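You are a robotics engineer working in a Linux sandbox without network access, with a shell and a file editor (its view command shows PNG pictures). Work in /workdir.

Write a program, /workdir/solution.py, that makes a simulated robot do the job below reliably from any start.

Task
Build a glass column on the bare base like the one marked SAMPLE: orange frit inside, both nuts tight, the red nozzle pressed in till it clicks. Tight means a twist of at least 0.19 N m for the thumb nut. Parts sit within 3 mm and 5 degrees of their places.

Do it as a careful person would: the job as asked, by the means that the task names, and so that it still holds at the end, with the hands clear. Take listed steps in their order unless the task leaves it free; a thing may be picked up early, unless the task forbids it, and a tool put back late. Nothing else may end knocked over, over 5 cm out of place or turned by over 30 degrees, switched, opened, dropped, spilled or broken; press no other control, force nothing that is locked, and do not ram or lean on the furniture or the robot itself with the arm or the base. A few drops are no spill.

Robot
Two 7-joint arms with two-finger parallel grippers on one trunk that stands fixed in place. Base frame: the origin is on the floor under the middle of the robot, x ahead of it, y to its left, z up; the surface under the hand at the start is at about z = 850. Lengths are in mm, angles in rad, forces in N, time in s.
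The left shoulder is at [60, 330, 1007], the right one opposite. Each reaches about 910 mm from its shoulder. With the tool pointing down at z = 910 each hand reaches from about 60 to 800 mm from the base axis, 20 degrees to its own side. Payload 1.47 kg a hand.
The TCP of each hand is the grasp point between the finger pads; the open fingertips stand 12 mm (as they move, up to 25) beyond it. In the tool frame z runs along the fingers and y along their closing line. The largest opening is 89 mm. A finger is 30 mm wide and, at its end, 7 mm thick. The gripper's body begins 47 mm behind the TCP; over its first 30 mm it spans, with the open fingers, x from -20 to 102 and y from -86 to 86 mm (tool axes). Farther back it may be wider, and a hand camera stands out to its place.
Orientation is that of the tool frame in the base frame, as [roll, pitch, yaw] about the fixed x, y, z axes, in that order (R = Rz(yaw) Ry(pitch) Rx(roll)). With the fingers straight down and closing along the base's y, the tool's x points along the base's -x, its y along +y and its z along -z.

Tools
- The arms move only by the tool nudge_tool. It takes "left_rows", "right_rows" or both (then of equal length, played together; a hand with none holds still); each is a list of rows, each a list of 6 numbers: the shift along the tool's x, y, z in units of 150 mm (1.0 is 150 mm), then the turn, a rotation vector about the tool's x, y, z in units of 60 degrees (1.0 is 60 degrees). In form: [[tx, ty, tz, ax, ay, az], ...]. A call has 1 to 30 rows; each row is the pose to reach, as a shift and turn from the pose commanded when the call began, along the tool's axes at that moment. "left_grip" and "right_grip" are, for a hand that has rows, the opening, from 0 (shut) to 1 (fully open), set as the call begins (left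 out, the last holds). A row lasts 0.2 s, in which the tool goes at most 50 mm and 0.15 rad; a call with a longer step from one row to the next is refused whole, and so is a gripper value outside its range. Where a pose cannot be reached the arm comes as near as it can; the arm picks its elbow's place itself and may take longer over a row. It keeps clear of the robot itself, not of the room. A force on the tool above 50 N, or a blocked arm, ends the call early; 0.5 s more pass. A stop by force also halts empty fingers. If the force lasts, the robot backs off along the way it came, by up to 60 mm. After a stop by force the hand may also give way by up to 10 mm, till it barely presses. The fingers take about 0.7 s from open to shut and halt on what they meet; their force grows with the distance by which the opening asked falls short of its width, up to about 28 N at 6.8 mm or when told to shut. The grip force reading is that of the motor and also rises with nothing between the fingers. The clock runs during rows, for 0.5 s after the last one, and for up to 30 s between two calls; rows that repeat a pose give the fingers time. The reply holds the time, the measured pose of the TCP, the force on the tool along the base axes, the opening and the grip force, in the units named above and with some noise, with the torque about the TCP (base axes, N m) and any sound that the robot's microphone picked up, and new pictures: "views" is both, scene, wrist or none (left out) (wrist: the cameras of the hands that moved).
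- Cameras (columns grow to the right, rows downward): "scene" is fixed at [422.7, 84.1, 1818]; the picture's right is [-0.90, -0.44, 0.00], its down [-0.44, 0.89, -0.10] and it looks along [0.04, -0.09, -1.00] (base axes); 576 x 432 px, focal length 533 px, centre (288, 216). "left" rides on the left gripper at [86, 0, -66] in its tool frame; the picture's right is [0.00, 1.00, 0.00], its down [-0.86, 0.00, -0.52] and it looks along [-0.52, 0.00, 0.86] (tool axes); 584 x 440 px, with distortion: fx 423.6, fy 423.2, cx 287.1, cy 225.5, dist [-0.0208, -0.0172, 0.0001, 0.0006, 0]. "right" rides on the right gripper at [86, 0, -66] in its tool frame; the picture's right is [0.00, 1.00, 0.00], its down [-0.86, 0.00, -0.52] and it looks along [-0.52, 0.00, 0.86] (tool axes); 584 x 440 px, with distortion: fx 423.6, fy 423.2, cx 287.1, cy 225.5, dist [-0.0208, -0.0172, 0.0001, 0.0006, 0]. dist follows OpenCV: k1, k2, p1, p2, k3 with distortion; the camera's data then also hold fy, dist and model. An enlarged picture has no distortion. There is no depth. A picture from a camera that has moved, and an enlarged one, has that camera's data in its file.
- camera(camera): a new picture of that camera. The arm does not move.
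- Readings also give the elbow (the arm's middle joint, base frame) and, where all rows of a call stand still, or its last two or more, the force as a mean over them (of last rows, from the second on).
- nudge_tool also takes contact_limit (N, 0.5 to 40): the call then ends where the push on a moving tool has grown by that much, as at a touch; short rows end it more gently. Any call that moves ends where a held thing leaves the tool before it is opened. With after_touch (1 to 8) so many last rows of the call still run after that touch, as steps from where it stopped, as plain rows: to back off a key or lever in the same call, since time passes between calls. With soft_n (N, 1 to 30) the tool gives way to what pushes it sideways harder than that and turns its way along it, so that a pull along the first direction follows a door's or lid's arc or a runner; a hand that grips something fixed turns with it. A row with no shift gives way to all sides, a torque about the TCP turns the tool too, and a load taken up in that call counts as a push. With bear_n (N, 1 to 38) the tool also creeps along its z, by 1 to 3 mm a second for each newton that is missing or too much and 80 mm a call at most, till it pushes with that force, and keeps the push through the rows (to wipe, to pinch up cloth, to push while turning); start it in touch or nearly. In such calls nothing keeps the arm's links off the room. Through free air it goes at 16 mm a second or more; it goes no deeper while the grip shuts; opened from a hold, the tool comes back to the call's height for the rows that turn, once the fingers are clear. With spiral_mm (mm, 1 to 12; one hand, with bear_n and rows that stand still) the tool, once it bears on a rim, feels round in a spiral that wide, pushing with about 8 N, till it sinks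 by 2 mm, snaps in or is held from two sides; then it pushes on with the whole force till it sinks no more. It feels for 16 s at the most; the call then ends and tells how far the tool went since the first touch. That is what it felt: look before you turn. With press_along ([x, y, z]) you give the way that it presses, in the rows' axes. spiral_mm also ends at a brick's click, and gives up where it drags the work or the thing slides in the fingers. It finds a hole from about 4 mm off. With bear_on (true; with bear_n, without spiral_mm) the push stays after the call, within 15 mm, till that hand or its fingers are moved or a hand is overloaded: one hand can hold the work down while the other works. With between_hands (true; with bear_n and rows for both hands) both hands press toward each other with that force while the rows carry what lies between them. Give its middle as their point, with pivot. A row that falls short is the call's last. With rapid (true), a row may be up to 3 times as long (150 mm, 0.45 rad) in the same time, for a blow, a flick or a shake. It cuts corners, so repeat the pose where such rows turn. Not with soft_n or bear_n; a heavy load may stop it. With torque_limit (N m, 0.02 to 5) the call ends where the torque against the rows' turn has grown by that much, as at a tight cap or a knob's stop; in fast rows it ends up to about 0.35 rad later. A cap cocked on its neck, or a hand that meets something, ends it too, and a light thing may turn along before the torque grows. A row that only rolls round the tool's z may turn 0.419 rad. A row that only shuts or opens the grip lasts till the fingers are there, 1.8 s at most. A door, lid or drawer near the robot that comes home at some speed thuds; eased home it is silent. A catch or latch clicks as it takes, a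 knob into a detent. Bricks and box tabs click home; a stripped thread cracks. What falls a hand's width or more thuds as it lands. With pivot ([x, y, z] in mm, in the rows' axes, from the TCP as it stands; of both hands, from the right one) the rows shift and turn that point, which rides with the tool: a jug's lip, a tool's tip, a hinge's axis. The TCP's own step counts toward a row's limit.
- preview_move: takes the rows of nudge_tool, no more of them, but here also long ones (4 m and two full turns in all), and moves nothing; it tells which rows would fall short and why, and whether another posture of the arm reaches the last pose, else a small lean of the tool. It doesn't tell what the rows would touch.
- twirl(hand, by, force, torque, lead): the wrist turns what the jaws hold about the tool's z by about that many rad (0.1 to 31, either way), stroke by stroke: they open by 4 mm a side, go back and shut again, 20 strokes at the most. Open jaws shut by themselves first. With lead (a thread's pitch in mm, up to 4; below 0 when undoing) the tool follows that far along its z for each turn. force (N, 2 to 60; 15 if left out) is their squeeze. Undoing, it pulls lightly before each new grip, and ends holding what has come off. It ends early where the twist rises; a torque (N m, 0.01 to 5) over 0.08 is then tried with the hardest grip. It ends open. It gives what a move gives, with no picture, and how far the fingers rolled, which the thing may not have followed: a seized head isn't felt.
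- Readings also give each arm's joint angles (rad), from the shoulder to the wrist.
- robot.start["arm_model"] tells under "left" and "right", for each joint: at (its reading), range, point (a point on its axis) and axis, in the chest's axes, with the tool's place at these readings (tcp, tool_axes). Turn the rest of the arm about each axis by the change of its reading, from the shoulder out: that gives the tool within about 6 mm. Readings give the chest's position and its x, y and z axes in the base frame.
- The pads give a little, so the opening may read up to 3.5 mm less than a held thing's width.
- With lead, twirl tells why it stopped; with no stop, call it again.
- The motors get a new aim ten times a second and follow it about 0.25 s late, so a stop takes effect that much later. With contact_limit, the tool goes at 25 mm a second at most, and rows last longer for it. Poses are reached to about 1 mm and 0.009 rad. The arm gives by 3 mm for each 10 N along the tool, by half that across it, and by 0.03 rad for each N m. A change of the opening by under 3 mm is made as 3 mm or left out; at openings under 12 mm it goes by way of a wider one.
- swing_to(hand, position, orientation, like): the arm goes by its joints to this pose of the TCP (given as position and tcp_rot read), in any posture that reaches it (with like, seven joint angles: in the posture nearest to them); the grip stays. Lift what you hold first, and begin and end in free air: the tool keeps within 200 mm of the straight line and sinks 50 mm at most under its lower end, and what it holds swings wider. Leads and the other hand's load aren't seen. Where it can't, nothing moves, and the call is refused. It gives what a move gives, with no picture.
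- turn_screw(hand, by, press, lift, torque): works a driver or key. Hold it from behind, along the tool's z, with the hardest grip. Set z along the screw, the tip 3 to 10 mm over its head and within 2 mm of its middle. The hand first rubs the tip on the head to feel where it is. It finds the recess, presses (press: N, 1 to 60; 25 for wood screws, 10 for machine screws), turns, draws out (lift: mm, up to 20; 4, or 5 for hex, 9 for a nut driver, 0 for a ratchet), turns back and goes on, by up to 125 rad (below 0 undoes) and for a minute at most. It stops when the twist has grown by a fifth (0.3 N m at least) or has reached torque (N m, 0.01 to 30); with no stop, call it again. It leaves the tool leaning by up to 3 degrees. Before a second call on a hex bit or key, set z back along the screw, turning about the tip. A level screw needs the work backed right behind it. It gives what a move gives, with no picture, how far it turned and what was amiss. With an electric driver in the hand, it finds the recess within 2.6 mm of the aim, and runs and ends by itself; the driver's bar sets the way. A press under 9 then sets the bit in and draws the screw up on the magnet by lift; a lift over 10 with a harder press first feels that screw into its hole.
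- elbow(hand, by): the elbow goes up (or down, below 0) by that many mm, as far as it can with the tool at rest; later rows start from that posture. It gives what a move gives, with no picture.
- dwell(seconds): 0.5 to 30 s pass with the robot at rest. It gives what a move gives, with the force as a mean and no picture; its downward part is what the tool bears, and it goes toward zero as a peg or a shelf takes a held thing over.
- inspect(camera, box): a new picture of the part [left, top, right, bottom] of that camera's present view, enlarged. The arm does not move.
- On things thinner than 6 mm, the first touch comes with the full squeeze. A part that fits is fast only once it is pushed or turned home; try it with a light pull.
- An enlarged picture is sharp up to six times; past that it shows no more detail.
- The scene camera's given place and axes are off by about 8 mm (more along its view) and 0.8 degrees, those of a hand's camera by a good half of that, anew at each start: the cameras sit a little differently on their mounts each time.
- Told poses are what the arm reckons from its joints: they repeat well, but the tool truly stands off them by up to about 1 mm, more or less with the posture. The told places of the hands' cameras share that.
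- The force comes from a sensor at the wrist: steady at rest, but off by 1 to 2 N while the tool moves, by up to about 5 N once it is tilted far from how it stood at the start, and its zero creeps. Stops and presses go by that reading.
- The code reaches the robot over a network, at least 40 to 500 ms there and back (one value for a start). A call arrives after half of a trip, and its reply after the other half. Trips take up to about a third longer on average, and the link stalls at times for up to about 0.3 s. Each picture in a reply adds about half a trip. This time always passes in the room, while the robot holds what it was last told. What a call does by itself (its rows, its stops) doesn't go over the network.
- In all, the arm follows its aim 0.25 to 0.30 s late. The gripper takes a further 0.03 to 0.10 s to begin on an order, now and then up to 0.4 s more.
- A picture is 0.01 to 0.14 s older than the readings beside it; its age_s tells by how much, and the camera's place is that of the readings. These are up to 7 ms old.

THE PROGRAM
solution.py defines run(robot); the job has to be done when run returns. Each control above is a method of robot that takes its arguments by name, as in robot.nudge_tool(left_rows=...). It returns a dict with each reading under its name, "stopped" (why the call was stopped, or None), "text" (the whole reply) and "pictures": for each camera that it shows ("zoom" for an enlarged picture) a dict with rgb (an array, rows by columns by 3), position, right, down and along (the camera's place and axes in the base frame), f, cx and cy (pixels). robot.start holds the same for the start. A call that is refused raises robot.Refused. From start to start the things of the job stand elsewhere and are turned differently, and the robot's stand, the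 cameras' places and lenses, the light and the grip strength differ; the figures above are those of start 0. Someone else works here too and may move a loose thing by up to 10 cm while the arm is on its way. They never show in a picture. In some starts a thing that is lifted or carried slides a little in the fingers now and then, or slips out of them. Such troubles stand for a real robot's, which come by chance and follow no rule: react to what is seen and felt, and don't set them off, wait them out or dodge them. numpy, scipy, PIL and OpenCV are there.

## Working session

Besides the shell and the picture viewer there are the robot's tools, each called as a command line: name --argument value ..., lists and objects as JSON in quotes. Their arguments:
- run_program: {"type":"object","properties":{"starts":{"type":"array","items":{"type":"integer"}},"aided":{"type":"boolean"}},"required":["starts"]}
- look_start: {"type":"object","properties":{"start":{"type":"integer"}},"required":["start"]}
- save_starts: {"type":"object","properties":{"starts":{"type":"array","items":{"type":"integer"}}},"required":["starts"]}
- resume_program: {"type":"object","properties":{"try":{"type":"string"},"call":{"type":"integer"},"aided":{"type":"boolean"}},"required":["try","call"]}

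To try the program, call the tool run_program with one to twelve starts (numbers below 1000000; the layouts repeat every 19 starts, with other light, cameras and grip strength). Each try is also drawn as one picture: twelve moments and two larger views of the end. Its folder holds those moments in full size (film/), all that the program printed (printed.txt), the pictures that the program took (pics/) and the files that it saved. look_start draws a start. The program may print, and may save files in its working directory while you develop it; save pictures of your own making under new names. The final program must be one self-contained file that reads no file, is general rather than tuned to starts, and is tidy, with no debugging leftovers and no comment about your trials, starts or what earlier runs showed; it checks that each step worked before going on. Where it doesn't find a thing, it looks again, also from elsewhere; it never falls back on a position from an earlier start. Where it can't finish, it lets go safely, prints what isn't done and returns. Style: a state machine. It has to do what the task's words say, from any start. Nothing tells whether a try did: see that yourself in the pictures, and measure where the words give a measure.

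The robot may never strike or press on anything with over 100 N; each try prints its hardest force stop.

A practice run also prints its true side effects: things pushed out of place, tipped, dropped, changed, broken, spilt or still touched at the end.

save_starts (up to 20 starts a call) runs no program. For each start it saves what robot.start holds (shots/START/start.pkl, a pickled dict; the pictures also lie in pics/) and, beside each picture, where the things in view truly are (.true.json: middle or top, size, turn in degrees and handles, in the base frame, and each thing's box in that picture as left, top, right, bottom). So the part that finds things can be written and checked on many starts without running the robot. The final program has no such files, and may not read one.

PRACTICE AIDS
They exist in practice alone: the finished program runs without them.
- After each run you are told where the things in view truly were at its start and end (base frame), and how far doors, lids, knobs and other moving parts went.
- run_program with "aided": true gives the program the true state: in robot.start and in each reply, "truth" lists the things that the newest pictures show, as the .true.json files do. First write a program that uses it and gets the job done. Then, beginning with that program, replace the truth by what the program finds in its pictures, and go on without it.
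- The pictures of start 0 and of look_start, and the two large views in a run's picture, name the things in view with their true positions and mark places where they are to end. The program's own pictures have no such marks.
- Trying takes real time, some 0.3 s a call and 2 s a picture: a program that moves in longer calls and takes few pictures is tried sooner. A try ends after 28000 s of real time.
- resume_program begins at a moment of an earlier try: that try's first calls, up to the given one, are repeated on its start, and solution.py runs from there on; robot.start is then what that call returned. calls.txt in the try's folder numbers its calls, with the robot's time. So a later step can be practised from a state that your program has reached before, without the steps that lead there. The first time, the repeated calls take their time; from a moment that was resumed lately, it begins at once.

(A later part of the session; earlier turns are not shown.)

```bash
cd /workdir && wc -l src/*.py && cat src/80_job.py
```

```text
   116 src/10_geometry.py
   265 src/20_shapes.py
   243 src/30_views.py
   201 src/35_find.py
   108 src/40_calib.py
    77 src/45_near.py
   218 src/50_bench.py
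   291 src/60_arm.py
   160 src/70_plan.py
   468 src/80_job.py
  2147 total


# ---------------------------------------------------------------------------
# The job.
# ---------------------------------------------------------------------------

# Where each hand looks in a survey: so far behind the bench's edge and out to its own side,
# toward that azimuth and down at that elevation.
SURVEY = ((170, 80, 0, 58), (160, 260, 55, 60), (140, 400, 75, 66), (150, 260, 115, 68),
          (280, 240, 180, 86), (280, 30, 205, 88), (130, 110, 240, 74), (170, 120, 290, 58))
MOST_ATTEMPTS = 12      # at any one step
FIRM_PUSH = 27.0        # N; more than any push fit needs


class State(enum.Enum):
    """Each state is carried out by the method of ColumnBuilder that bears its name."""
    SURVEY = enum.auto()
    PLAN = enum.auto()
    SEARCH = enum.auto()
    PICK = enum.auto()
    SET_DOWN = enum.auto()
    INSERT = enum.auto()
    CHECK = enum.auto()
    SCREW = enum.auto()
    TIGHTEN = enum.auto()
    PRESS = enum.auto()
    RECOVER = enum.auto()
    FINISH = enum.auto()
    DONE = enum.auto()


class ColumnBuilder:
    def __init__(self, robot):
        self.link, self.bench = Link(robot), Bench()
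        self.arms = [Arm(self.link, side, self.bench) for side in ("left", "right")]
        self.arm = self.arms[0]     # the one at work; the other is parked
        self.fitting = self.part = self.planner = self.transfer = None
        self.placed = False         # the part is on its host, but not yet known to be home
        self.calibrated = self.nuts_tight = self.pressed = self.clicked = False
        self.attempts = 0
        self.insertions = 0         # tried with the present grip

    def run(self):
        state = State.SURVEY
        while state is not State.DONE:
            state = self.step(state)

    def step(self, state):
        try:
            return getattr(self, state.name.lower())()
        except Setback as setback:
            print(f"{state.name}: {setback}")
            self.bench.mishaps.append(self.arm.pose)
            self.attempts += 1
            return State.RECOVER if self.attempts < MOST_ATTEMPTS else State.FINISH

    # ----- What the states share -----

    @property
    def host(self):
        return self.bench.host(self.fitting)

    @property
    def holding(self):
        return any(arm.load for arm in self.arms)

    def use(self, arm):
        for other in self.arms:
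            if other is not arm:
                other.park()
        self.arm = arm
        return arm

    def look_over_bench(self, arm):
        """Pictures of the arm's half of the bench, from other places at each new attempt."""
        self.use(arm)
        views = []
        for ahead, aside, azimuth, elevation in SURVEY:
            target = np.array([self.bench.near_edge + ahead, arm.sign * aside, self.bench.level])
            target += min(self.attempts, 2) * 20 * heading(2.4 * self.attempts)
            arm.travel(looking(target, 410 if elevation > 80 else 430,
                               arm.sign * azimuth * DEG, elevation * DEG))
            views.append(arm.look())
        return views

    def easiest(self, choices, drawback=lambda tool: 0):
        """Of several lists of tool poses, the arm and the list that strain the least."""
        def cost(choice):
            arm, tools = choice
            rolling = abs(arm.reach.posture(tools[0]) - arm.posture)[-1]
            return (sum(arm.reach.strain(tool) + drawback(tool) for tool in tools)
                    + 0.5 * rolling + 6 * (arm is not self.arm))

        arm, tools = min(itertools.product(self.arms, choices), key=cost)
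        if cost((arm, tools)) == np.inf:
            raise Setback("the column is out of reach")
        return self.use(arm), tools

    def look_at_host(self, level):
        """Two pictures of that level over the host, from a side where nothing is in the way."""
        others = self.bench.relief(without=[self.host, self.part])
        target = apply(self.host.pose, level * Z)
        across = azimuth_of(self.host.pose[:3, 1])
        distance = (self.bench.skyline.ceiling + 85 - target[2]) / np.sin(56 * DEG)
        arm, tools = self.easiest(
            [[looking(target, max(distance, 190), across + (side + skew + aside) * DEG, 56 * DEG, roll)
              for aside in (-20, 20)]
             for side, skew, roll in lattice((0, 180), (0, -25, 25), np.arange(4) * np.pi / 2)],
            lambda tool: 15 * others.hides(target, (tool @ MOUNT)[:3, 3]))
        views = []
        for tool in tools:
            arm.travel(tool)
            if arm.opening < 70:
                arm.grip(FULL_OPENING)
            views.append(arm.look())
        self.sight(self.host, views)
        return views

    def sight(self, thing, views):
        if thing is self.bench.base:
            self.bench.sight_base(views)
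        else:
            self.bench.sight_part(thing, views)
        if not thing.score:
            raise Setback(f"the {thing.kind.name} is not where it was")

    def sight_load(self, view):
        """Measure how the part sits in the fingers."""
        arm, kind = self.arm, self.arm.load.kind
        arm.load = fit_in_hand(arm.load, view)
        if kind is RING:
            held = convincing(arm.load) or arm.read("grasp_force") > 0.8
        else:
            held = arm.opening > arm.load.width - 3.5
        if not held:
            if arm.read("grasp_force") > 2:     # something is still caught in the fingers
                self.lay_aside()
            arm.load = None
            raise Setback(f"the {kind.name} is not in the fingers")

    def let_go(self):
        arm = self.arm
        self.part.pose = arm.pose @ arm.load.pose
        arm.grip(self.planner.roomy_opening(arm, arm.load, arm.pose))
        arm.load = None
        arm.creep(arm.reach.eased(backed_off(arm.pose)))
        arm.rise()

    def lay_aside(self):
        """Lower the part onto the roomiest spot, just as it is held."""
        arm = self.arm
        tool = shifted(arm.pose, self.planner.free_spots[0] - apply(arm.pose, arm.load.middle))
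        arm.travel(tool)
        arm.feel(pose(tool[:3, 3], arm.pose[:3, :3]))
        self.let_go()

    def over_seat(self, height):
        """The tool pose that holds the part so high over its seat."""
        part = shifted(self.bench.seat(self.fitting), height * Z) @ self.transfer.goal
        return part @ inverse(self.arm.load.pose)

    def height_over_seat(self):
        return self.arm.pose[2, 3] - self.over_seat(0)[2, 3]

    def press_till_click(self, idle_force, lowest):
        """Push down in small steps, giving way sideways. Rock a nozzle that has stuck askew."""
        arm = self.arm
        for _ in range(25):
            push = arm.force - idle_force
            if self.heard_click() or push[2] > FIRM_PUSH or arm.pose[2, 3] < lowest:
                break
            arm.shift(GIVE[0] * flat(push) - 0.9 * Z)
        for radius in (2, 3.5):
            if not self.heard_click() and arm.pose[2, 3] > lowest:
                arm.bear(18, [radius * min(row, 29 - row, 6) / 6 * heading(row / 2) for row in range(30)])
        self.clicked |= self.heard_click()

    def heard_click(self):
        return "snap" in self.link.heard or "click" in self.link.heard

    def reach_round_nut(self, middle, tip_level, sense=1):
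        """Set open fingers round a nut on the column, rolled back to leave room for turning."""
        position = apply(self.bench.base.pose, middle) + (tip_level + tip_reach(NUT.width)) * Z
        arm, _ = self.easiest([[hanging(position, azimuth * DEG)] for azimuth in range(-90, 91, 45)])
        tool = hanging(position, azimuth_of(position - arm.reach.shoulder) + 1.3 * sense)
        arm.travel(tool)
        arm.grip(NUT.width + 11)
        arm.creep(tool)
        arm.settle(tool)
        return arm

    def turn_nut(self, side, sense):
        """Give a nut one stroke, pressing down so that the base stays. Tells whether it resisted."""
        arm = self.reach_round_nut(side * ROD_X * X + NUT_HOME * Z, -1, sense)
        idle_force, idle_twist = arm.force, arm.read("wrist_torque")[2]
        arm.grip(0)
        arm.bear(8)
        twist = arm.read("wrist_torque")[2] - idle_twist
        limit = max(TIGHT_TWIST - twist, 0.12) if sense > 0 else 2 * TIGHT_TWIST
        arm.nudge([turning(sense * 0.07 * row * Z) for row in range(1, 31)],
                  bear_n=8, torque_limit=float(limit))
        resisted = "torque" in (self.link.reply["stopped"] or "")
        arm.relax(idle_force)
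        arm.grip(NUT.width + 11)
        arm.rise()
        return resisted

    # ----- The states -----

    def survey(self):
        for arm in self.arms:
            arm.park()
            arm.grip(FULL_OPENING)
        picture = self.link.robot.camera(camera="scene")["pictures"]["scene"]
        self.bench.near_edge = sighted_edge(picture, self.bench.level)
        views_by_hand = [self.look_over_bench(arm) for arm in self.arms]
        calibrate(self.bench, views_by_hand, [arm.opening for arm in self.arms])
        self.calibrated = True
        self.bench.take_stock(sum(views_by_hand, []))
        self.bench.map_clutter(sum(views_by_hand, []))
        return State.PLAN

    def search(self):
        """Look the whole bench over again, since something has been moved or has fallen."""
        views = [view for arm in self.arms for view in self.look_over_bench(arm)]
        self.bench.take_stock(views, [self.part] if self.holding or self.placed else [])
        self.bench.map_clutter(views)
        if self.missing():
            raise Setback(f"the {self.missing().kind.name} is nowhere to be seen")
        return State.PLAN

    def missing(self):
        """A thing that the next step needs and whose place is not known."""
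        needed = [self.bench.base, self.host]
        if not (self.holding or self.placed):
            needed.append(self.bench.part(self.fitting.kind))
        return next((thing for thing in needed if not thing.score), None)

    def plan(self):
        bench = self.bench
        if len(bench.fitted) == len(FITTINGS) or self.attempts >= MOST_ATTEMPTS:
            return State.FINISH
        if not (self.holding or self.placed):
            self.fitting = bench.next_fitting()
            self.part = bench.part(self.fitting.kind)
            self.placed = self.part.kind is RING and bench.ring_on_outlet
        if self.missing():
            return State.SEARCH
        if self.fitting.kind is NOZZLE and not self.nuts_tight:
            return State.TIGHTEN
        if self.placed:
            return State.CHECK
        self.planner = Planner(bench, self.arms, self.part, self.fitting)
        bench.skyline = self.planner.relief
        self.transfer = self.planner.choose(regrip=self.holding and self.insertions >= 2)
        if not self.transfer:
            self.part.score = 0.0
            raise Setback(f"there is no safe way to move the {self.part.kind.name}")
        if not self.holding:
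            return State.PICK
        if self.transfer.direct:
            self.transfer.goal = inverse(bench.seat(self.fitting)) @ self.transfer.goal
            return State.INSERT
        return State.SET_DOWN

    def pick(self):
        arm, load, part = self.use(self.transfer.arm), self.transfer.load, self.part
        part.pose = self.transfer.source

        def over_part(distance):
            return backed_off(part.pose @ inverse(load.pose), distance)

        def sight_part(views):
            self.sight(part, views)
            if angle(part.pose[:3, 2], self.transfer.source[:3, 2]) > 20 * DEG:
                raise Setback(f"the {part.kind.name} lies otherwise than it seemed")

        arm.travel(overlooking(over_part(0), part.middle))
        arm.grip(self.planner.roomy_opening(arm, load, over_part(0)))
        views = [arm.look()]
        sight_part(views)
        arm.travel(over_part(HOVER))
        arm.creep(over_part(HOVER))
        sight_part(views + [arm.look()])
        fingertips = apply(over_part(0), fingers(round(load.width)).corners)[:, 2].min()
        arm.settle(over_part(min(np.vstack(part.hulls())[:, 2].max() - fingertips + 4, HOVER)))
        arm.feel(over_part(0))
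        if arm.pose[2, 3] > over_part(2.5)[2, 3]:
            raise Setback(f"the fingers met something beside the {part.kind.name}")
        arm.grip(load.width - part.kind.squeeze)
        off = apply(inverse(arm.pose), part.middle) - load.middle
        arm.load = dataclasses.replace(load, pose=shifted(load.pose, off * (X + Z)))
        part.score, self.insertions = 0.0, 0
        arm.creep(shifted(arm.pose, HOVER * Z))
        self.sight_load(arm.look())
        return State.PLAN

    def set_down(self):
        """Put the part on a free spot, from which it can be taken in a better way."""
        arm = self.use(self.transfer.arm)
        arm.travel(self.transfer.goal @ inverse(arm.load.pose))
        self.sight_load(arm.look())
        tool = self.transfer.goal @ inverse(arm.load.pose)
        if self.planner.set_down_cost(arm, arm.load, tool) == np.inf:
            raise Setback(f"the {self.part.kind.name} has shifted too far in the fingers")
        arm.travel(tool)
        arm.creep(shifted(tool, 8 * Z))
        arm.feel(shifted(tool, -3 * Z))
        self.let_go()
        self.part.score = 1.0
        self.attempts += 1
        return State.PLAN

    def insert(self):
        arm, fitting = self.use(self.transfer.arm), self.fitting
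        self.insertions += 1
        views = []
        for side in (-1, 1):
            tool = overlooking(self.over_seat(0), self.bench.seat(fitting)[:3, 3] + fitting.entry * Z)
            arm.travel(shifted(tool, 45 * side * tool[:3, 1]))
            views.append(arm.look())
        self.sight_load(views[-1])
        self.sight(self.host, views)
        if self.planner.insert_cost(arm, arm.load, self.over_seat(0)) == np.inf:
            raise Setback(f"the {fitting.kind.name} has shifted too far in the fingers")
        arm.travel(self.over_seat(fitting.entry + 10))
        arm.creep(self.over_seat(fitting.entry + 10))
        views.insert(0, arm.look())
        self.sight_load(views[0])
        self.sight(self.host, views)
        arm.settle(self.over_seat(fitting.entry + 4))
        idle_force, self.link.heard = arm.force, ""
        arm.feel(self.over_seat(fitting.entry - 5))
        if self.height_over_seat() > fitting.entry - 2.5:
            arm.bear(6, spiral_mm=3)
        for force in (4, 6):
            if self.height_over_seat() > fitting.release + 1.5:
                arm.feel(shifted(arm.pose, ((fitting.release or -2.5) - self.height_over_seat()) * Z), force)
        if fitting.kind is NOZZLE:
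            self.press_till_click(idle_force, self.over_seat(-2.5)[2, 3])
        elif self.height_over_seat() > fitting.slide + 1:
            arm.bear(6, spiral_mm=2)
        if self.height_over_seat() > fitting.slide + 1:
            raise Setback(f"the {fitting.kind.name} does not go onto its seat")
        arm.relax(idle_force)
        self.placed, self.pressed = True, False
        self.let_go()
        return State.CHECK

    def check(self):
        """See whether the part sits in its place."""
        bench, fitting, part = self.bench, self.fitting, self.part
        views = self.look_at_host(fitting.seat[2])
        seen = fit_on_host(fitting, self.host.pose, views)
        part.pose, part.score = seen.pose, 0.0
        off = apply(inverse(self.host.pose), seen.middle) - fitting.seat
        in_line = convincing(seen) and length(flat(off)) < 3 and seen.tilt < 27 * DEG
        if part.kind is NUT:
            home = fitting.seat[2] + off[2] < NUT_HOME + 3.2
            if in_line and not home and off[2] < 3:
                return State.SCREW
        elif part.kind is RING:     # on the column, the tube takes it the rest of the way
            home = off[2] < 4 or self.host is bench.base
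        else:
            home = abs(off[2]) < 2.5 and seen.tilt < 5 * DEG and (self.clicked or part.kind is not NOZZLE)
        if part.kind in (RING, NOZZLE) and in_line and not (home or self.pressed):
            return State.PRESS
        self.placed = False
        if part.kind is RING:
            bench.ring_on_outlet = in_line and home
        if not (in_line and home):
            part.score = seen.score * convincing(seen)
            raise Setback(f"the {part.kind.name} does not sit in its place")
        if self.host is bench.base:
            bench.fitted.append(fitting)
            bench.loose.remove(part)
            bench.mishaps, self.attempts = [], 0
        return State.PLAN

    def screw(self):
        """Run a nut down, but not quite: one nut alone would tip the block under it."""
        base, seat = self.bench.base, self.fitting.seat
        height = apply(inverse(base.pose), self.part.middle)[2]
        height = seat[2] if height > seat[2] - 0.8 else height - 1
        self.attempts += 1
        for _ in range(2):
            to_go = 2 * np.pi * (height - NUT_HOME - 0.6) / THREAD_PITCH
            if to_go < 1:
                break
            arm = self.reach_round_nut(flat(seat) + height * Z, -3)
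            before = arm.pose
            self.link.call("twirl", hand=arm.side, by=float(min(to_go, 17)), lead=THREAD_PITCH)
            base.pose = shifted(base.pose, 0.7 * flat(step_between(before, arm.pose)[:3]))    # it is dragged
            height -= THREAD_PITCH * self.link.reply["fingers rolled"] / (2 * np.pi)
            if self.link.reply["stopped"]:
                if height > NUT_HOME + 1.5 and self.bench.fitted[-1].kind is NUT:
                    for _ in range(3):      # the other nut has tipped the block against this one
                        self.turn_nut(-np.sign(seat[0]), -1)
                break
        self.arm.rise()
        return State.PLAN

    def tighten(self):
        """Turn the nuts in turns until both have resisted twice."""
        resisted = 0
        for stroke in range(30):
            if stroke % 6 == 5:
                self.look_at_host(NUT_HOME)
            resisted = resisted + 1 if self.turn_nut((-1) ** stroke, 1) else 0
            if resisted == 4:
                self.look_at_host(NUT_HOME)
                self.nuts_tight, self.attempts = True, 0
                return State.PLAN
        raise Setback("the thumb nuts do not get tight")

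    def press(self):
        """Push a part home with the fingertips: shut on the nozzle, astride the spigot on the ring."""
        kind, seat = self.part.kind, self.bench.seat(self.fitting)
        opening = 19 if kind is RING else 0
        top = apply(seat, kind.solid.corners[:, 2].max() * Z)
        proud = np.vstack(self.part.hulls())[:, 2].max() - top[2]
        others = self.bench.relief(without=[self.host, self.part])
        self.pressed = True
        arm, [tool] = self.easiest(
            [[hanging(top + tip_reach(opening) * Z, azimuth * DEG)] for azimuth in range(0, 360, 30)],
            lambda tool: others.crowding(apply(tool, hand(opening).skin)))
        arm.grip(opening)
        arm.travel(shifted(tool, (proud + 15) * Z))
        arm.settle(shifted(tool, (proud + 5) * Z))
        idle_force, self.link.heard = arm.force, ""
        arm.feel(shifted(tool, -2 * Z), 6)
        if kind is NOZZLE:
            self.press_till_click(idle_force, tool[2, 3] - 5)
            self.clicked |= (arm.force - idle_force)[2] > FIRM_PUSH
        elif arm.pose[2, 3] > tool[2, 3] + 3:
            arm.bear(8, spiral_mm=2)
            arm.feel(shifted(arm.pose, (tool[2, 3] - 2 - arm.pose[2, 3]) * Z), 6)
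        arm.relax(idle_force)
        arm.shift(20 * Z)
        return State.PLAN

    def recover(self):
        """Get into free air and see whether the part is still held."""
        self.arm.rise()
        if self.arm.load:
            self.sight_load(self.arm.look())
        return State.PLAN if self.calibrated else State.SURVEY

    def finish(self):
        """Put down what is still held, take the hands away and tell what is not done."""
        with contextlib.suppress(Setback):
            self.transfer = self.holding and self.planner.to_bench([])
            if self.transfer:
                self.set_down()
        with contextlib.suppress(Setback):
            if self.holding:
                self.lay_aside()
        for arm in self.arms:
            with contextlib.suppress(Setback):
                arm.park()
        undone = [f"{fitting.kind.name} not fitted" for fitting in FITTINGS[len(self.bench.fitted):]]
        undone += [] if self.nuts_tight else ["nuts not tight"]
        print(f"Not done: {', '.join(undone)}." if undone else "The column is built.")
        return State.DONE


def run(robot):
    ColumnBuilder(robot).run()
```

```bash
cd /workdir && python3 dev/lg.py 033_start63 380 500 a | cut -c1-220 | grep -v "swing" | head -150; cat dev/lg.py
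```

```text
380 738 . l 1 {cl: 5} p [527.7, -85.0, 1022.7] F [-0.5, 0.1, -0.6] Mz 0.0 w 36.0 0.1
381 739 . l 1 {cl: 5} p [526.5, -84.9, 1022.8] F [-0.5, 0.2, -1.0] Mz 0.0 w 36.0 0.2
382 740 . l 1 {cl: 5} p [527.3, -84.9, 1022.8] F [-0.4, 0.1, -0.9] Mz 0.0 w 36.0 0.2
383 801 . twirl l 0 {by: 17.0, lead: 1.0} p [528.5, -84.8, 1020.5] F [-0.6, 0.1, -0.9] Mz -0.01 w 38.1 0.1 {fingers rolled: 17.0, strokes: 7}
384 802 . l 3 p [528.2, -85.2, 1046.6] F [-0.7, 0.0, -1.3] Mz -0.01 w 38.1 0.0
386 806 . l 4 {left_grip: 0.4} p [526.1, -85.0, 1049.3] F [-0.7, -0.1, -0.7] Mz 0.0 w 34.7 0.1
387 808 . l 3 {cl: 5} p [526.8, -84.4, 1020.1] F [-0.6, 0.0, -0.8] Mz 0.0 w 34.7 0.0
388 809 . l 1 {cl: 5} p [526.7, -85.7, 1019.6] F [-0.7, 0.1, -0.8] Mz 0.0 w 34.7 0.0
389 810 . l 1 {cl: 5} p [527.9, -85.3, 1019.8] F [-0.7, 0.3, -0.6] Mz 0.0 w 34.7 0.1
390 811 . l 1 {cl: 5} p [527.4, -85.0, 1020.5] F [-0.6, 0.2, -0.6] Mz -0.01 w 34.7 0.1
391 863 . twirl l 0 {by: 15.04, lead: 1.0} p [528.1, -84.5, 1017.2] F [-0.9, -0.1, -0.9] Mz -0.01 w 37.2 0.0 {fingers rolled: 15.045, strokes: 6}
392 864 . l 3 p [528.9, -84.4, 1047.6] F [-0.8, 0.1, -0.8] Mz -0.01 w 37.2 0.0
392 864 PLAN 5
392 864 CHECK 5
393 865 . l 1 p [529.1, -85.1, 1055.9] F [-0.4, -0.2, -1.1] Mz -0.02 w 37.2 0.1
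396 871 . l 1 {left_grip: 1.0} p [483.0, -31.5, 1075.6] F [0.7, -0.9, -1.2] Mz -0.03 w 88.3 0.0
397 872 . l 1 {views: wrist} p [482.9, -31.6, 1075.6] F [0.6, -1.0, -1.2] Mz -0.02 w 88.3 0.1
400 877 . l 1 {views: wrist} p [445.3, -53.9, 1075.6] F [-0.2, -1.5, -0.5] Mz 0.16 w 88.3 0.2
400 877 base 2 base [494.9 -94.2 856.1] tilt 0.0 s 0.44 yaw -163.2 err [-2.1 -0.2 -0.9] ttilt 0
400 877 check thumb nut [527.4 -83.6 998.8] tilt 0.0 s 0.56 off [-1.3 -0.8 -3. ] err [-1.6 0.4 0.8] ttilt 0
400 877 SCREW 5
403 883 . l 4 {left_grip: 0.4} p [526.7, -84.5, 1055.6] F [-0.8, 0.0, -0.9] Mz 0.0 w 36.3 0.0
404 885 . l 4 {cl: 5} p [526.8, -85.1, 1020.1] F [-0.8, -0.1, -0.9] Mz 0.0 w 36.0 0.0
405 886 . l 1 {cl: 5} p [528.1, -86.2, 1020.0] F [-0.8, -0.4, -0.9] Mz -0.01 w 36.0 0.1
406 887 . l 1 {cl: 5} p [528.0, -85.0, 1020.0] F [-0.7, -0.4, -0.9] Mz -0.01 w 36.0 0.1
407 888 . l 1 {cl: 5} p [528.0, -85.1, 1019.9] F [-0.9, -0.4, -0.8] Mz -0.01 w 36.0 0.1
408 888 . l 1 {cl: 5} p [526.9, -86.3, 1020.1] F [-0.9, -0.4, -0.8] Mz -0.01 w 36.3 0.1
409 930 . twirl l 0 {by: 13.37, lead: 1.0} p [528.9, -84.5, 1017.4] F [-0.7, -0.3, -0.6] Mz -0.01 w 36.3 0.0 {fingers rolled: 13.369, strokes: 5}
410 931 . l 3 p [528.9, -84.4, 1047.6] F [-0.7, -0.3, -0.8] Mz -0.02 w 36.3 0.1
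410 931 PLAN 5
410 931 CHECK 5
411 932 . l 1 p [530.0, -85.6, 1057.2] F [-0.7, -0.3, -0.9] Mz -0.02 w 36.3 0.1
414 938 . l 1 {left_grip: 1.0} p [483.2, -31.9, 1075.8] F [0.2, -1.4, -1.2] Mz 0.03 w 88.7 0.0
415 939 . l 1 {views: wrist} p [483.2, -31.9, 1075.8] F [0.2, -1.5, -1.3] Mz 0.03 w 88.7 0.0
418 944 . l 1 {views: wrist} p [446.1, -53.2, 1075.8] F [0.0, -1.4, -0.8] Mz 0.13 w 88.7 0.0
418 944 base 2 base [495.1 -94.8 856.3] tilt 0.0 s 0.52 yaw -160.8 err [-1.9 -0.8 -0.7] ttilt 0
418 944 check thumb nut [527.5 -84.4 995.8] tilt 0.0 s 0.55 off [-1. 0.9 -6.2] err [-1.5 -0.4 -0.2] ttilt 0
418 944 PLAN 6
418 944 plan left thumb nut direct pitch 20 [-10.8 0. 22.2]
418 944 PICK 6
421 950 . l 4 {left_grip: 0.44} p [692.3, 0.2, 1046.5] F [-0.5, -0.8, -0.8] Mz 0.03 w 39.1 0.0
422 952 . l 1 {views: wrist} p [692.3, 0.2, 1046.5] F [-0.5, -0.7, -0.9] Mz 0.02 w 39.1 0.1
422 952 part thumb nut [691.6 -0.3 857.5] tilt 0.0 s 0.68 raw 0.68 err [-2.4 -1.3 -0.5] ttilt 0
423 952 . l 1 p [692.3, 0.3, 1052.3] F [-0.5, -0.8, -1.2] Mz 0.03 w 39.1 0.0
425 960 . l 14 {cl: 5} p [693.1, -2.7, 915.8] F [-0.6, -0.9, -1.0] Mz 0.05 w 39.1 0.1
426 961 . l 1 {views: wrist} p [693.1, -2.7, 916.2] F [-0.4, -0.9, -1.0] Mz 0.04 w 39.1 0.0
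426 961 part thumb nut [692.3 -0.8 857.5] tilt 0.0 s 0.76 raw 0.76 err [-1.7 -1.8 -0.5] ttilt 0
427 963 . l 2 {cl: 5} p [695.3, -2.9, 896.2] F [-0.3, -0.9, -1.2] Mz 0.03 w 39.1 0.0
428 966 . l 11 {cl: 3.0} p [694.7, -3.3, 881.5] F [-0.4, -1.0, -1.2] Mz 0.05 w 39.1 0.1
429 968 . l 4 {left_grip: 0.18} p [694.8, -3.3, 881.9] F [-0.2, -1.0, -1.1] Mz 0.04 w 24.8 27.4
430 970 . l 4 {cl: 5} p [694.8, -3.4, 917.3] F [0.0, -0.7, -1.4] Mz 0.01 w 24.8 27.7
431 971 . l 1 {views: wrist} p [694.7, -3.4, 916.5] F [-0.1, -0.8, -1.6] Mz 0.02 w 24.8 27.5
431 971 hand thumb nut [-11.3 0.1 23. ] moved [0. 0.1 0. ] pitch 0.1 s 0.56 err [-1.4 -2. -1.1] ttilt 1
431 971 PLAN 6
431 971 plan left thumb nut direct pitch 20 [-11.3 0.1 23. ]
431 971 INSERT 6
432 974 . l 11 p [694.6, -2.7, 1041.9] F [-0.4, -0.6, -1.5] Mz 0.02 w 24.8 27.8
433 978 . l 17 p [494.7, -72.6, 1057.0] F [-0.8, -0.3, -1.1] Mz -0.01 w 24.8 27.5
435 981 . l 1 {views: wrist} p [493.6, -72.0, 1058.2] F [-0.9, 0.1, -1.0] Mz -0.02 w 24.8 27.5
436 983 . l 9 p [435.0, -139.4, 1056.1] F [-1.0, -0.2, -1.0] Mz -0.02 w 24.8 27.4
438 985 . l 1 {views: wrist} p [434.6, -139.8, 1058.8] F [-0.9, -0.2, -1.1] Mz -0.02 w 24.8 26.9
438 985 hand thumb nut [-11.3 0.2 23.2] moved [0. 0.1 0.2] pitch -0.3 s 0.58 err [-1.3 -1.5 -0.8] ttilt 20
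438 985 base 2 base [495.2 -93.7 856.8] tilt 0.0 s 0.38 yaw -164.6 err [-1.8 0.3 -0.2] ttilt 0
439 988 . l 9 p [458.2, -125.3, 1057.7] F [-0.5, -0.5, -1.1] Mz 0.01 w 24.8 27.2
441 992 . l 9 p [466.2, -104.2, 1057.3] F [-0.3, -0.9, -1.0] Mz 0.04 w 24.8 27.2
443 994 . l 2 {cl: 5} p [466.0, -104.4, 1047.2] F [-0.5, -1.1, -1.0] Mz 0.06 w 24.5 27.9
444 995 . l 1 {views: wrist} p [466.2, -104.4, 1047.1] F [-0.4, -1.2, -0.9] Mz 0.05 w 24.5 27.6
444 995 hand thumb nut [-11.3 0.2 23.1] moved [ 0. 0.1 -0. ] pitch 0.1 s 0.62 err [-1. -1.5 0.4] ttilt 2
444 995 base 3 base [495.3 -93.8 856.8] tilt 0.0 s 0.34 yaw -164.4 err [-1.7 0.2 -0.2] ttilt 0
445 996 . l 1 {cl: 5} p [467.5, -104.3, 1041.4] F [-0.4, -1.0, -1.2] Mz 0.05 w 24.5 27.6
446 997 . l 1 {cl: 5} p [466.2, -104.5, 1041.6] F [-0.2, -0.9, -1.2] Mz 0.04 w 24.5 28.0
447 998 . l 1 {cl: 5} p [466.4, -104.4, 1041.5] F [-0.1, -0.8, -1.3] Mz 0.03 w 24.5 27.9
448 1000 . l 7 {cl: 3.0} p [466.9, -104.2, 1037.5] F [-0.2, -0.9, -1.0] Mz 0.04 w 24.5 27.7 row 5 (left hand): TOUCH
449 1006 . l 4 {bear_n: 6, spiral_mm: 3} p [465.5, -107.0, 1027.6] F [0.9, -0.4, -0.4] Mz -0.15 w 23.9 25.1 row 4 (left hand): it sank and bears again, or is held from two sides { since the first touch: [-1.6, -2.6, -9.9
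450 1007 . l 1 {left_grip: 0.44} p [465.4, -107.0, 1027.5] F [-0.3, -0.8, -1.0] Mz 0.03 w 38.8 0.0
451 1009 . l 4 {cl: 5} p [465.8, -107.0, 1062.6] F [-0.3, -1.0, -1.4] Mz 0.04 w 38.8 0.1
451 1009 CHECK 6
453 1012 . l 1 {left_grip: 1.0} p [484.9, -31.0, 1076.1] F [0.3, -1.3, -1.6] Mz 0.01 w 88.3 0.2
454 1013 . l 1 {views: wrist} p [484.9, -31.0, 1076.1] F [0.3, -1.4, -1.5] Mz 0.02 w 88.3 0.1
457 1018 . l 1 {views: wrist} p [448.0, -52.1, 1076.4] F [0.1, -1.5, -0.9] Mz 0.14 w 88.3 0.0
457 1018 base 2 base [495.8 -94.6 856.3] tilt 0.0 s 0.48 yaw -161.0 err [-1.2 -0.6 -0.7] ttilt 0
457 1018 check thumb nut [ 462.8 -103.9 1002.9] tilt 0.0 s 0.69 off [ 1.2 -1.9 1. ] err [-1.2 0.1 -0.1] ttilt 0
457 1018 SCREW 6
460 1024 . l 4 {left_grip: 0.4} p [464.5, -105.3, 1056.4] F [-0.4, -0.1, -0.8] Mz -0.01 w 36.3 0.1
461 1026 . l 4 {cl: 5} p [465.7, -105.5, 1022.7] F [-0.7, -0.3, -0.9] Mz -0.01 w 36.3 0.2
462 1026 . l 1 {cl: 5} p [465.7, -106.5, 1022.7] F [-0.5, -0.2, -0.8] Mz -0.01 w 36.3 0.0
463 1027 . l 1 {cl: 5} p [465.6, -105.5, 1022.8] F [-0.7, -0.1, -0.8] Mz -0.02 w 36.3 0.0
464 1028 . l 1 {cl: 5} p [465.6, -105.5, 1022.7] F [-0.6, -0.3, -0.7] Mz -0.01 w 36.3 0.1
465 1029 . l 1 {cl: 5} p [466.5, -106.3, 1022.6] F [-0.8, -0.3, -0.9] Mz -0.01 w 36.3 0.1
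466 1099 . twirl l 0 {by: 17.0, lead: 1.0} p [463.2, -104.4, 1019.6] F [-0.8, -0.4, -0.9] Mz -0.01 w 36.3 0.1 oo hard, or the strokes slip, at about 0.29 N m {fingers rolled: 14.242, strokes: 9}
467 1100 . l 3 p [463.2, -104.4, 1047.8] F [-0.9, -0.2, -0.8] Mz -0.02 w 36.3 0.0
467 1100 PLAN 6
467 1100 CHECK 6
468 1101 . l 1 p [463.6, -105.0, 1067.2] F [-0.7, -0.2, -0.9] Mz -0.02 w 36.3 0.1
470 1105 . l 1 {left_grip: 1.0} p [482.2, -32.7, 1075.8] F [0.2, -1.2, -1.5] Mz 0.03 w 88.7 0.0
471 1106 . l 1 {views: wrist} p [482.2, -32.8, 1075.7] F [0.3, -1.2, -1.6] Mz 0.01 w 88.7 0.1
474 1110 . l 1 {views: wrist} p [444.9, -55.5, 1075.8] F [-0.4, -1.5, -0.6] Mz 0.16 w 88.7 0.1
474 1110 base 2 base [495.5 -95.2 856.1] tilt 0.0 s 0.46 yaw -161.4 err [-0.5 -1.2 -0.9] ttilt 0
474 1110 check thumb nut [ 462.5 -104.6 1000.1] tilt 0.0 s 0.73 off [ 1.3 -1.6 -1.7] err [-1.5 -0.6 0.1] ttilt 0
474 1110 SCREW 6
477 1116 . l 4 {left_grip: 0.4} p [464.2, -106.3, 1056.4] F [-0.8, -0.3, -1.2] Mz 0.0 w 35.6 0.2
478 1118 . l 4 {cl: 5} p [464.6, -105.3, 1020.9] F [-0.8, -0.1, -1.2] Mz 0.0 w 35.6 0.1
479 1119 . l 1 {cl: 5} p [465.8, -106.2, 1020.9] F [-0.8, -0.2, -1.0] Mz -0.01 w 35.6 0.1
480 1120 . l 1 {cl: 5} p [464.9, -106.5, 1020.9] F [-1.0, -0.2, -1.0] Mz -0.01 w 35.6 0.1
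481 1120 . l 1 {cl: 5} p [465.1, -106.2, 1020.8] F [-0.9, -0.1, -1.0] Mz -0.01 w 35.6 0.0
482 1150 . twirl l 0 {by: 17.0, lead: 1.0} p [462.8, -105.0, 1020.2] F [-0.9, -0.4, -1.1] Mz -0.01 w 37.2 0.1 oo hard, or the strokes slip, at about 0.33 N m {fingers rolled: 1.501, strokes: 4}
483 1151 . l 3 p [463.1, -104.9, 1047.8] F [-0.8, -0.3, -1.3] Mz -0.01 w 37.2 0.1
483 1151 PLAN 6
483 1151 CHECK 6
484 1152 . l 1 p [463.3, -104.7, 1057.8] F [-0.7, -0.2, -1.4] Mz -0.02 w 37.2 0.0
487 1157 . l 1 {left_grip: 1.0} p [456.9, -44.4, 1075.9] F [0.2, -1.6, -1.2] Mz 0.12 w 88.3 0.2
488 1158 . l 1 {views: wrist} p [456.9, -44.4, 1075.9] F [0.1, -1.4, -1.1] Mz 0.11 w 88.3 0.0
490 1161 . l 1 p [418.0, -80.3, 1076.1] F [-0.4, -1.1, -0.9] Mz 0.1 w 88.3 0.0
492 1163 . l 1 {views: wrist} p [433.4, -80.9, 1077.0] F [-0.6, -1.3, -0.3] Mz 0.15 w 88.3 0.0
492 1163 base 2 base [495. -95.2 856.3] tilt 0.0 s 0.34 yaw -161.5 err [-1. -0.2 -0.7] ttilt 0
492 1163 check thumb nut [ 462.2 -103.7 1000.8] tilt 0.0 s 0.71 off [ 0.8 -2.3 -1.2] err [-1.8 0.3 0.8] ttilt 0
492 1163 SCREW 6
494 1168 . l 4 {left_grip: 0.4} p [463.3, -106.1, 1070.2] F [-0.8, -0.1, -1.0] Mz -0.01 w 36.0 0.0
495 1170 . l 5 {cl: 5} p [465.4, -105.6, 1021.8] F [-0.8, -0.2, -1.2] Mz 0.0 w 36.0 0.0
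496 1171 . l 1 {cl: 5} p [464.8, -106.6, 1021.5] F [-0.7, -0.3, -1.1] Mz -0.01 w 36.0 0.0
497 1191 . twirl l 0 {by: 17.0, lead: 1.0} p [463.6, -105.0, 1021.2] F [-0.8, 0.0, -1.2] Mz 0.0 w 37.2 0.2 oo hard, or the strokes slip, at about 0.33 N m {fingers rolled: 0.524, strokes: 3}
498 1192 . l 3 p [463.5, -104.9, 1047.2] F [-0.6, -0.2, -1.4] Mz -0.01 w 37.2 0.1
498 1192 PLAN 6
498 1192 CHECK 6
499 1194 . l 1 p [464.5, -105.4, 1057.9] F [-0.8, 0.0, -1.1] Mz 0.0 w 37.2 0.0
"""lg.py RUN from to [all]"""
import sys,glob
for l in open(glob.glob(f'/workdir/runs/{sys.argv[1]}/log.txt')[0]):
    w=l.split()
    if w and w[0].isdigit() and int(sys.argv[2])<=int(w[0])<=int(sys.argv[3]) and (len(sys.argv)>4 or w[2]!='.'):
        print(' '.join(w).replace('nudge ','').replace("'contact_limit'",'cl').replace('the force on the tool changed by as much as was asked','TOUCH').replace("'",'')[:260])
```

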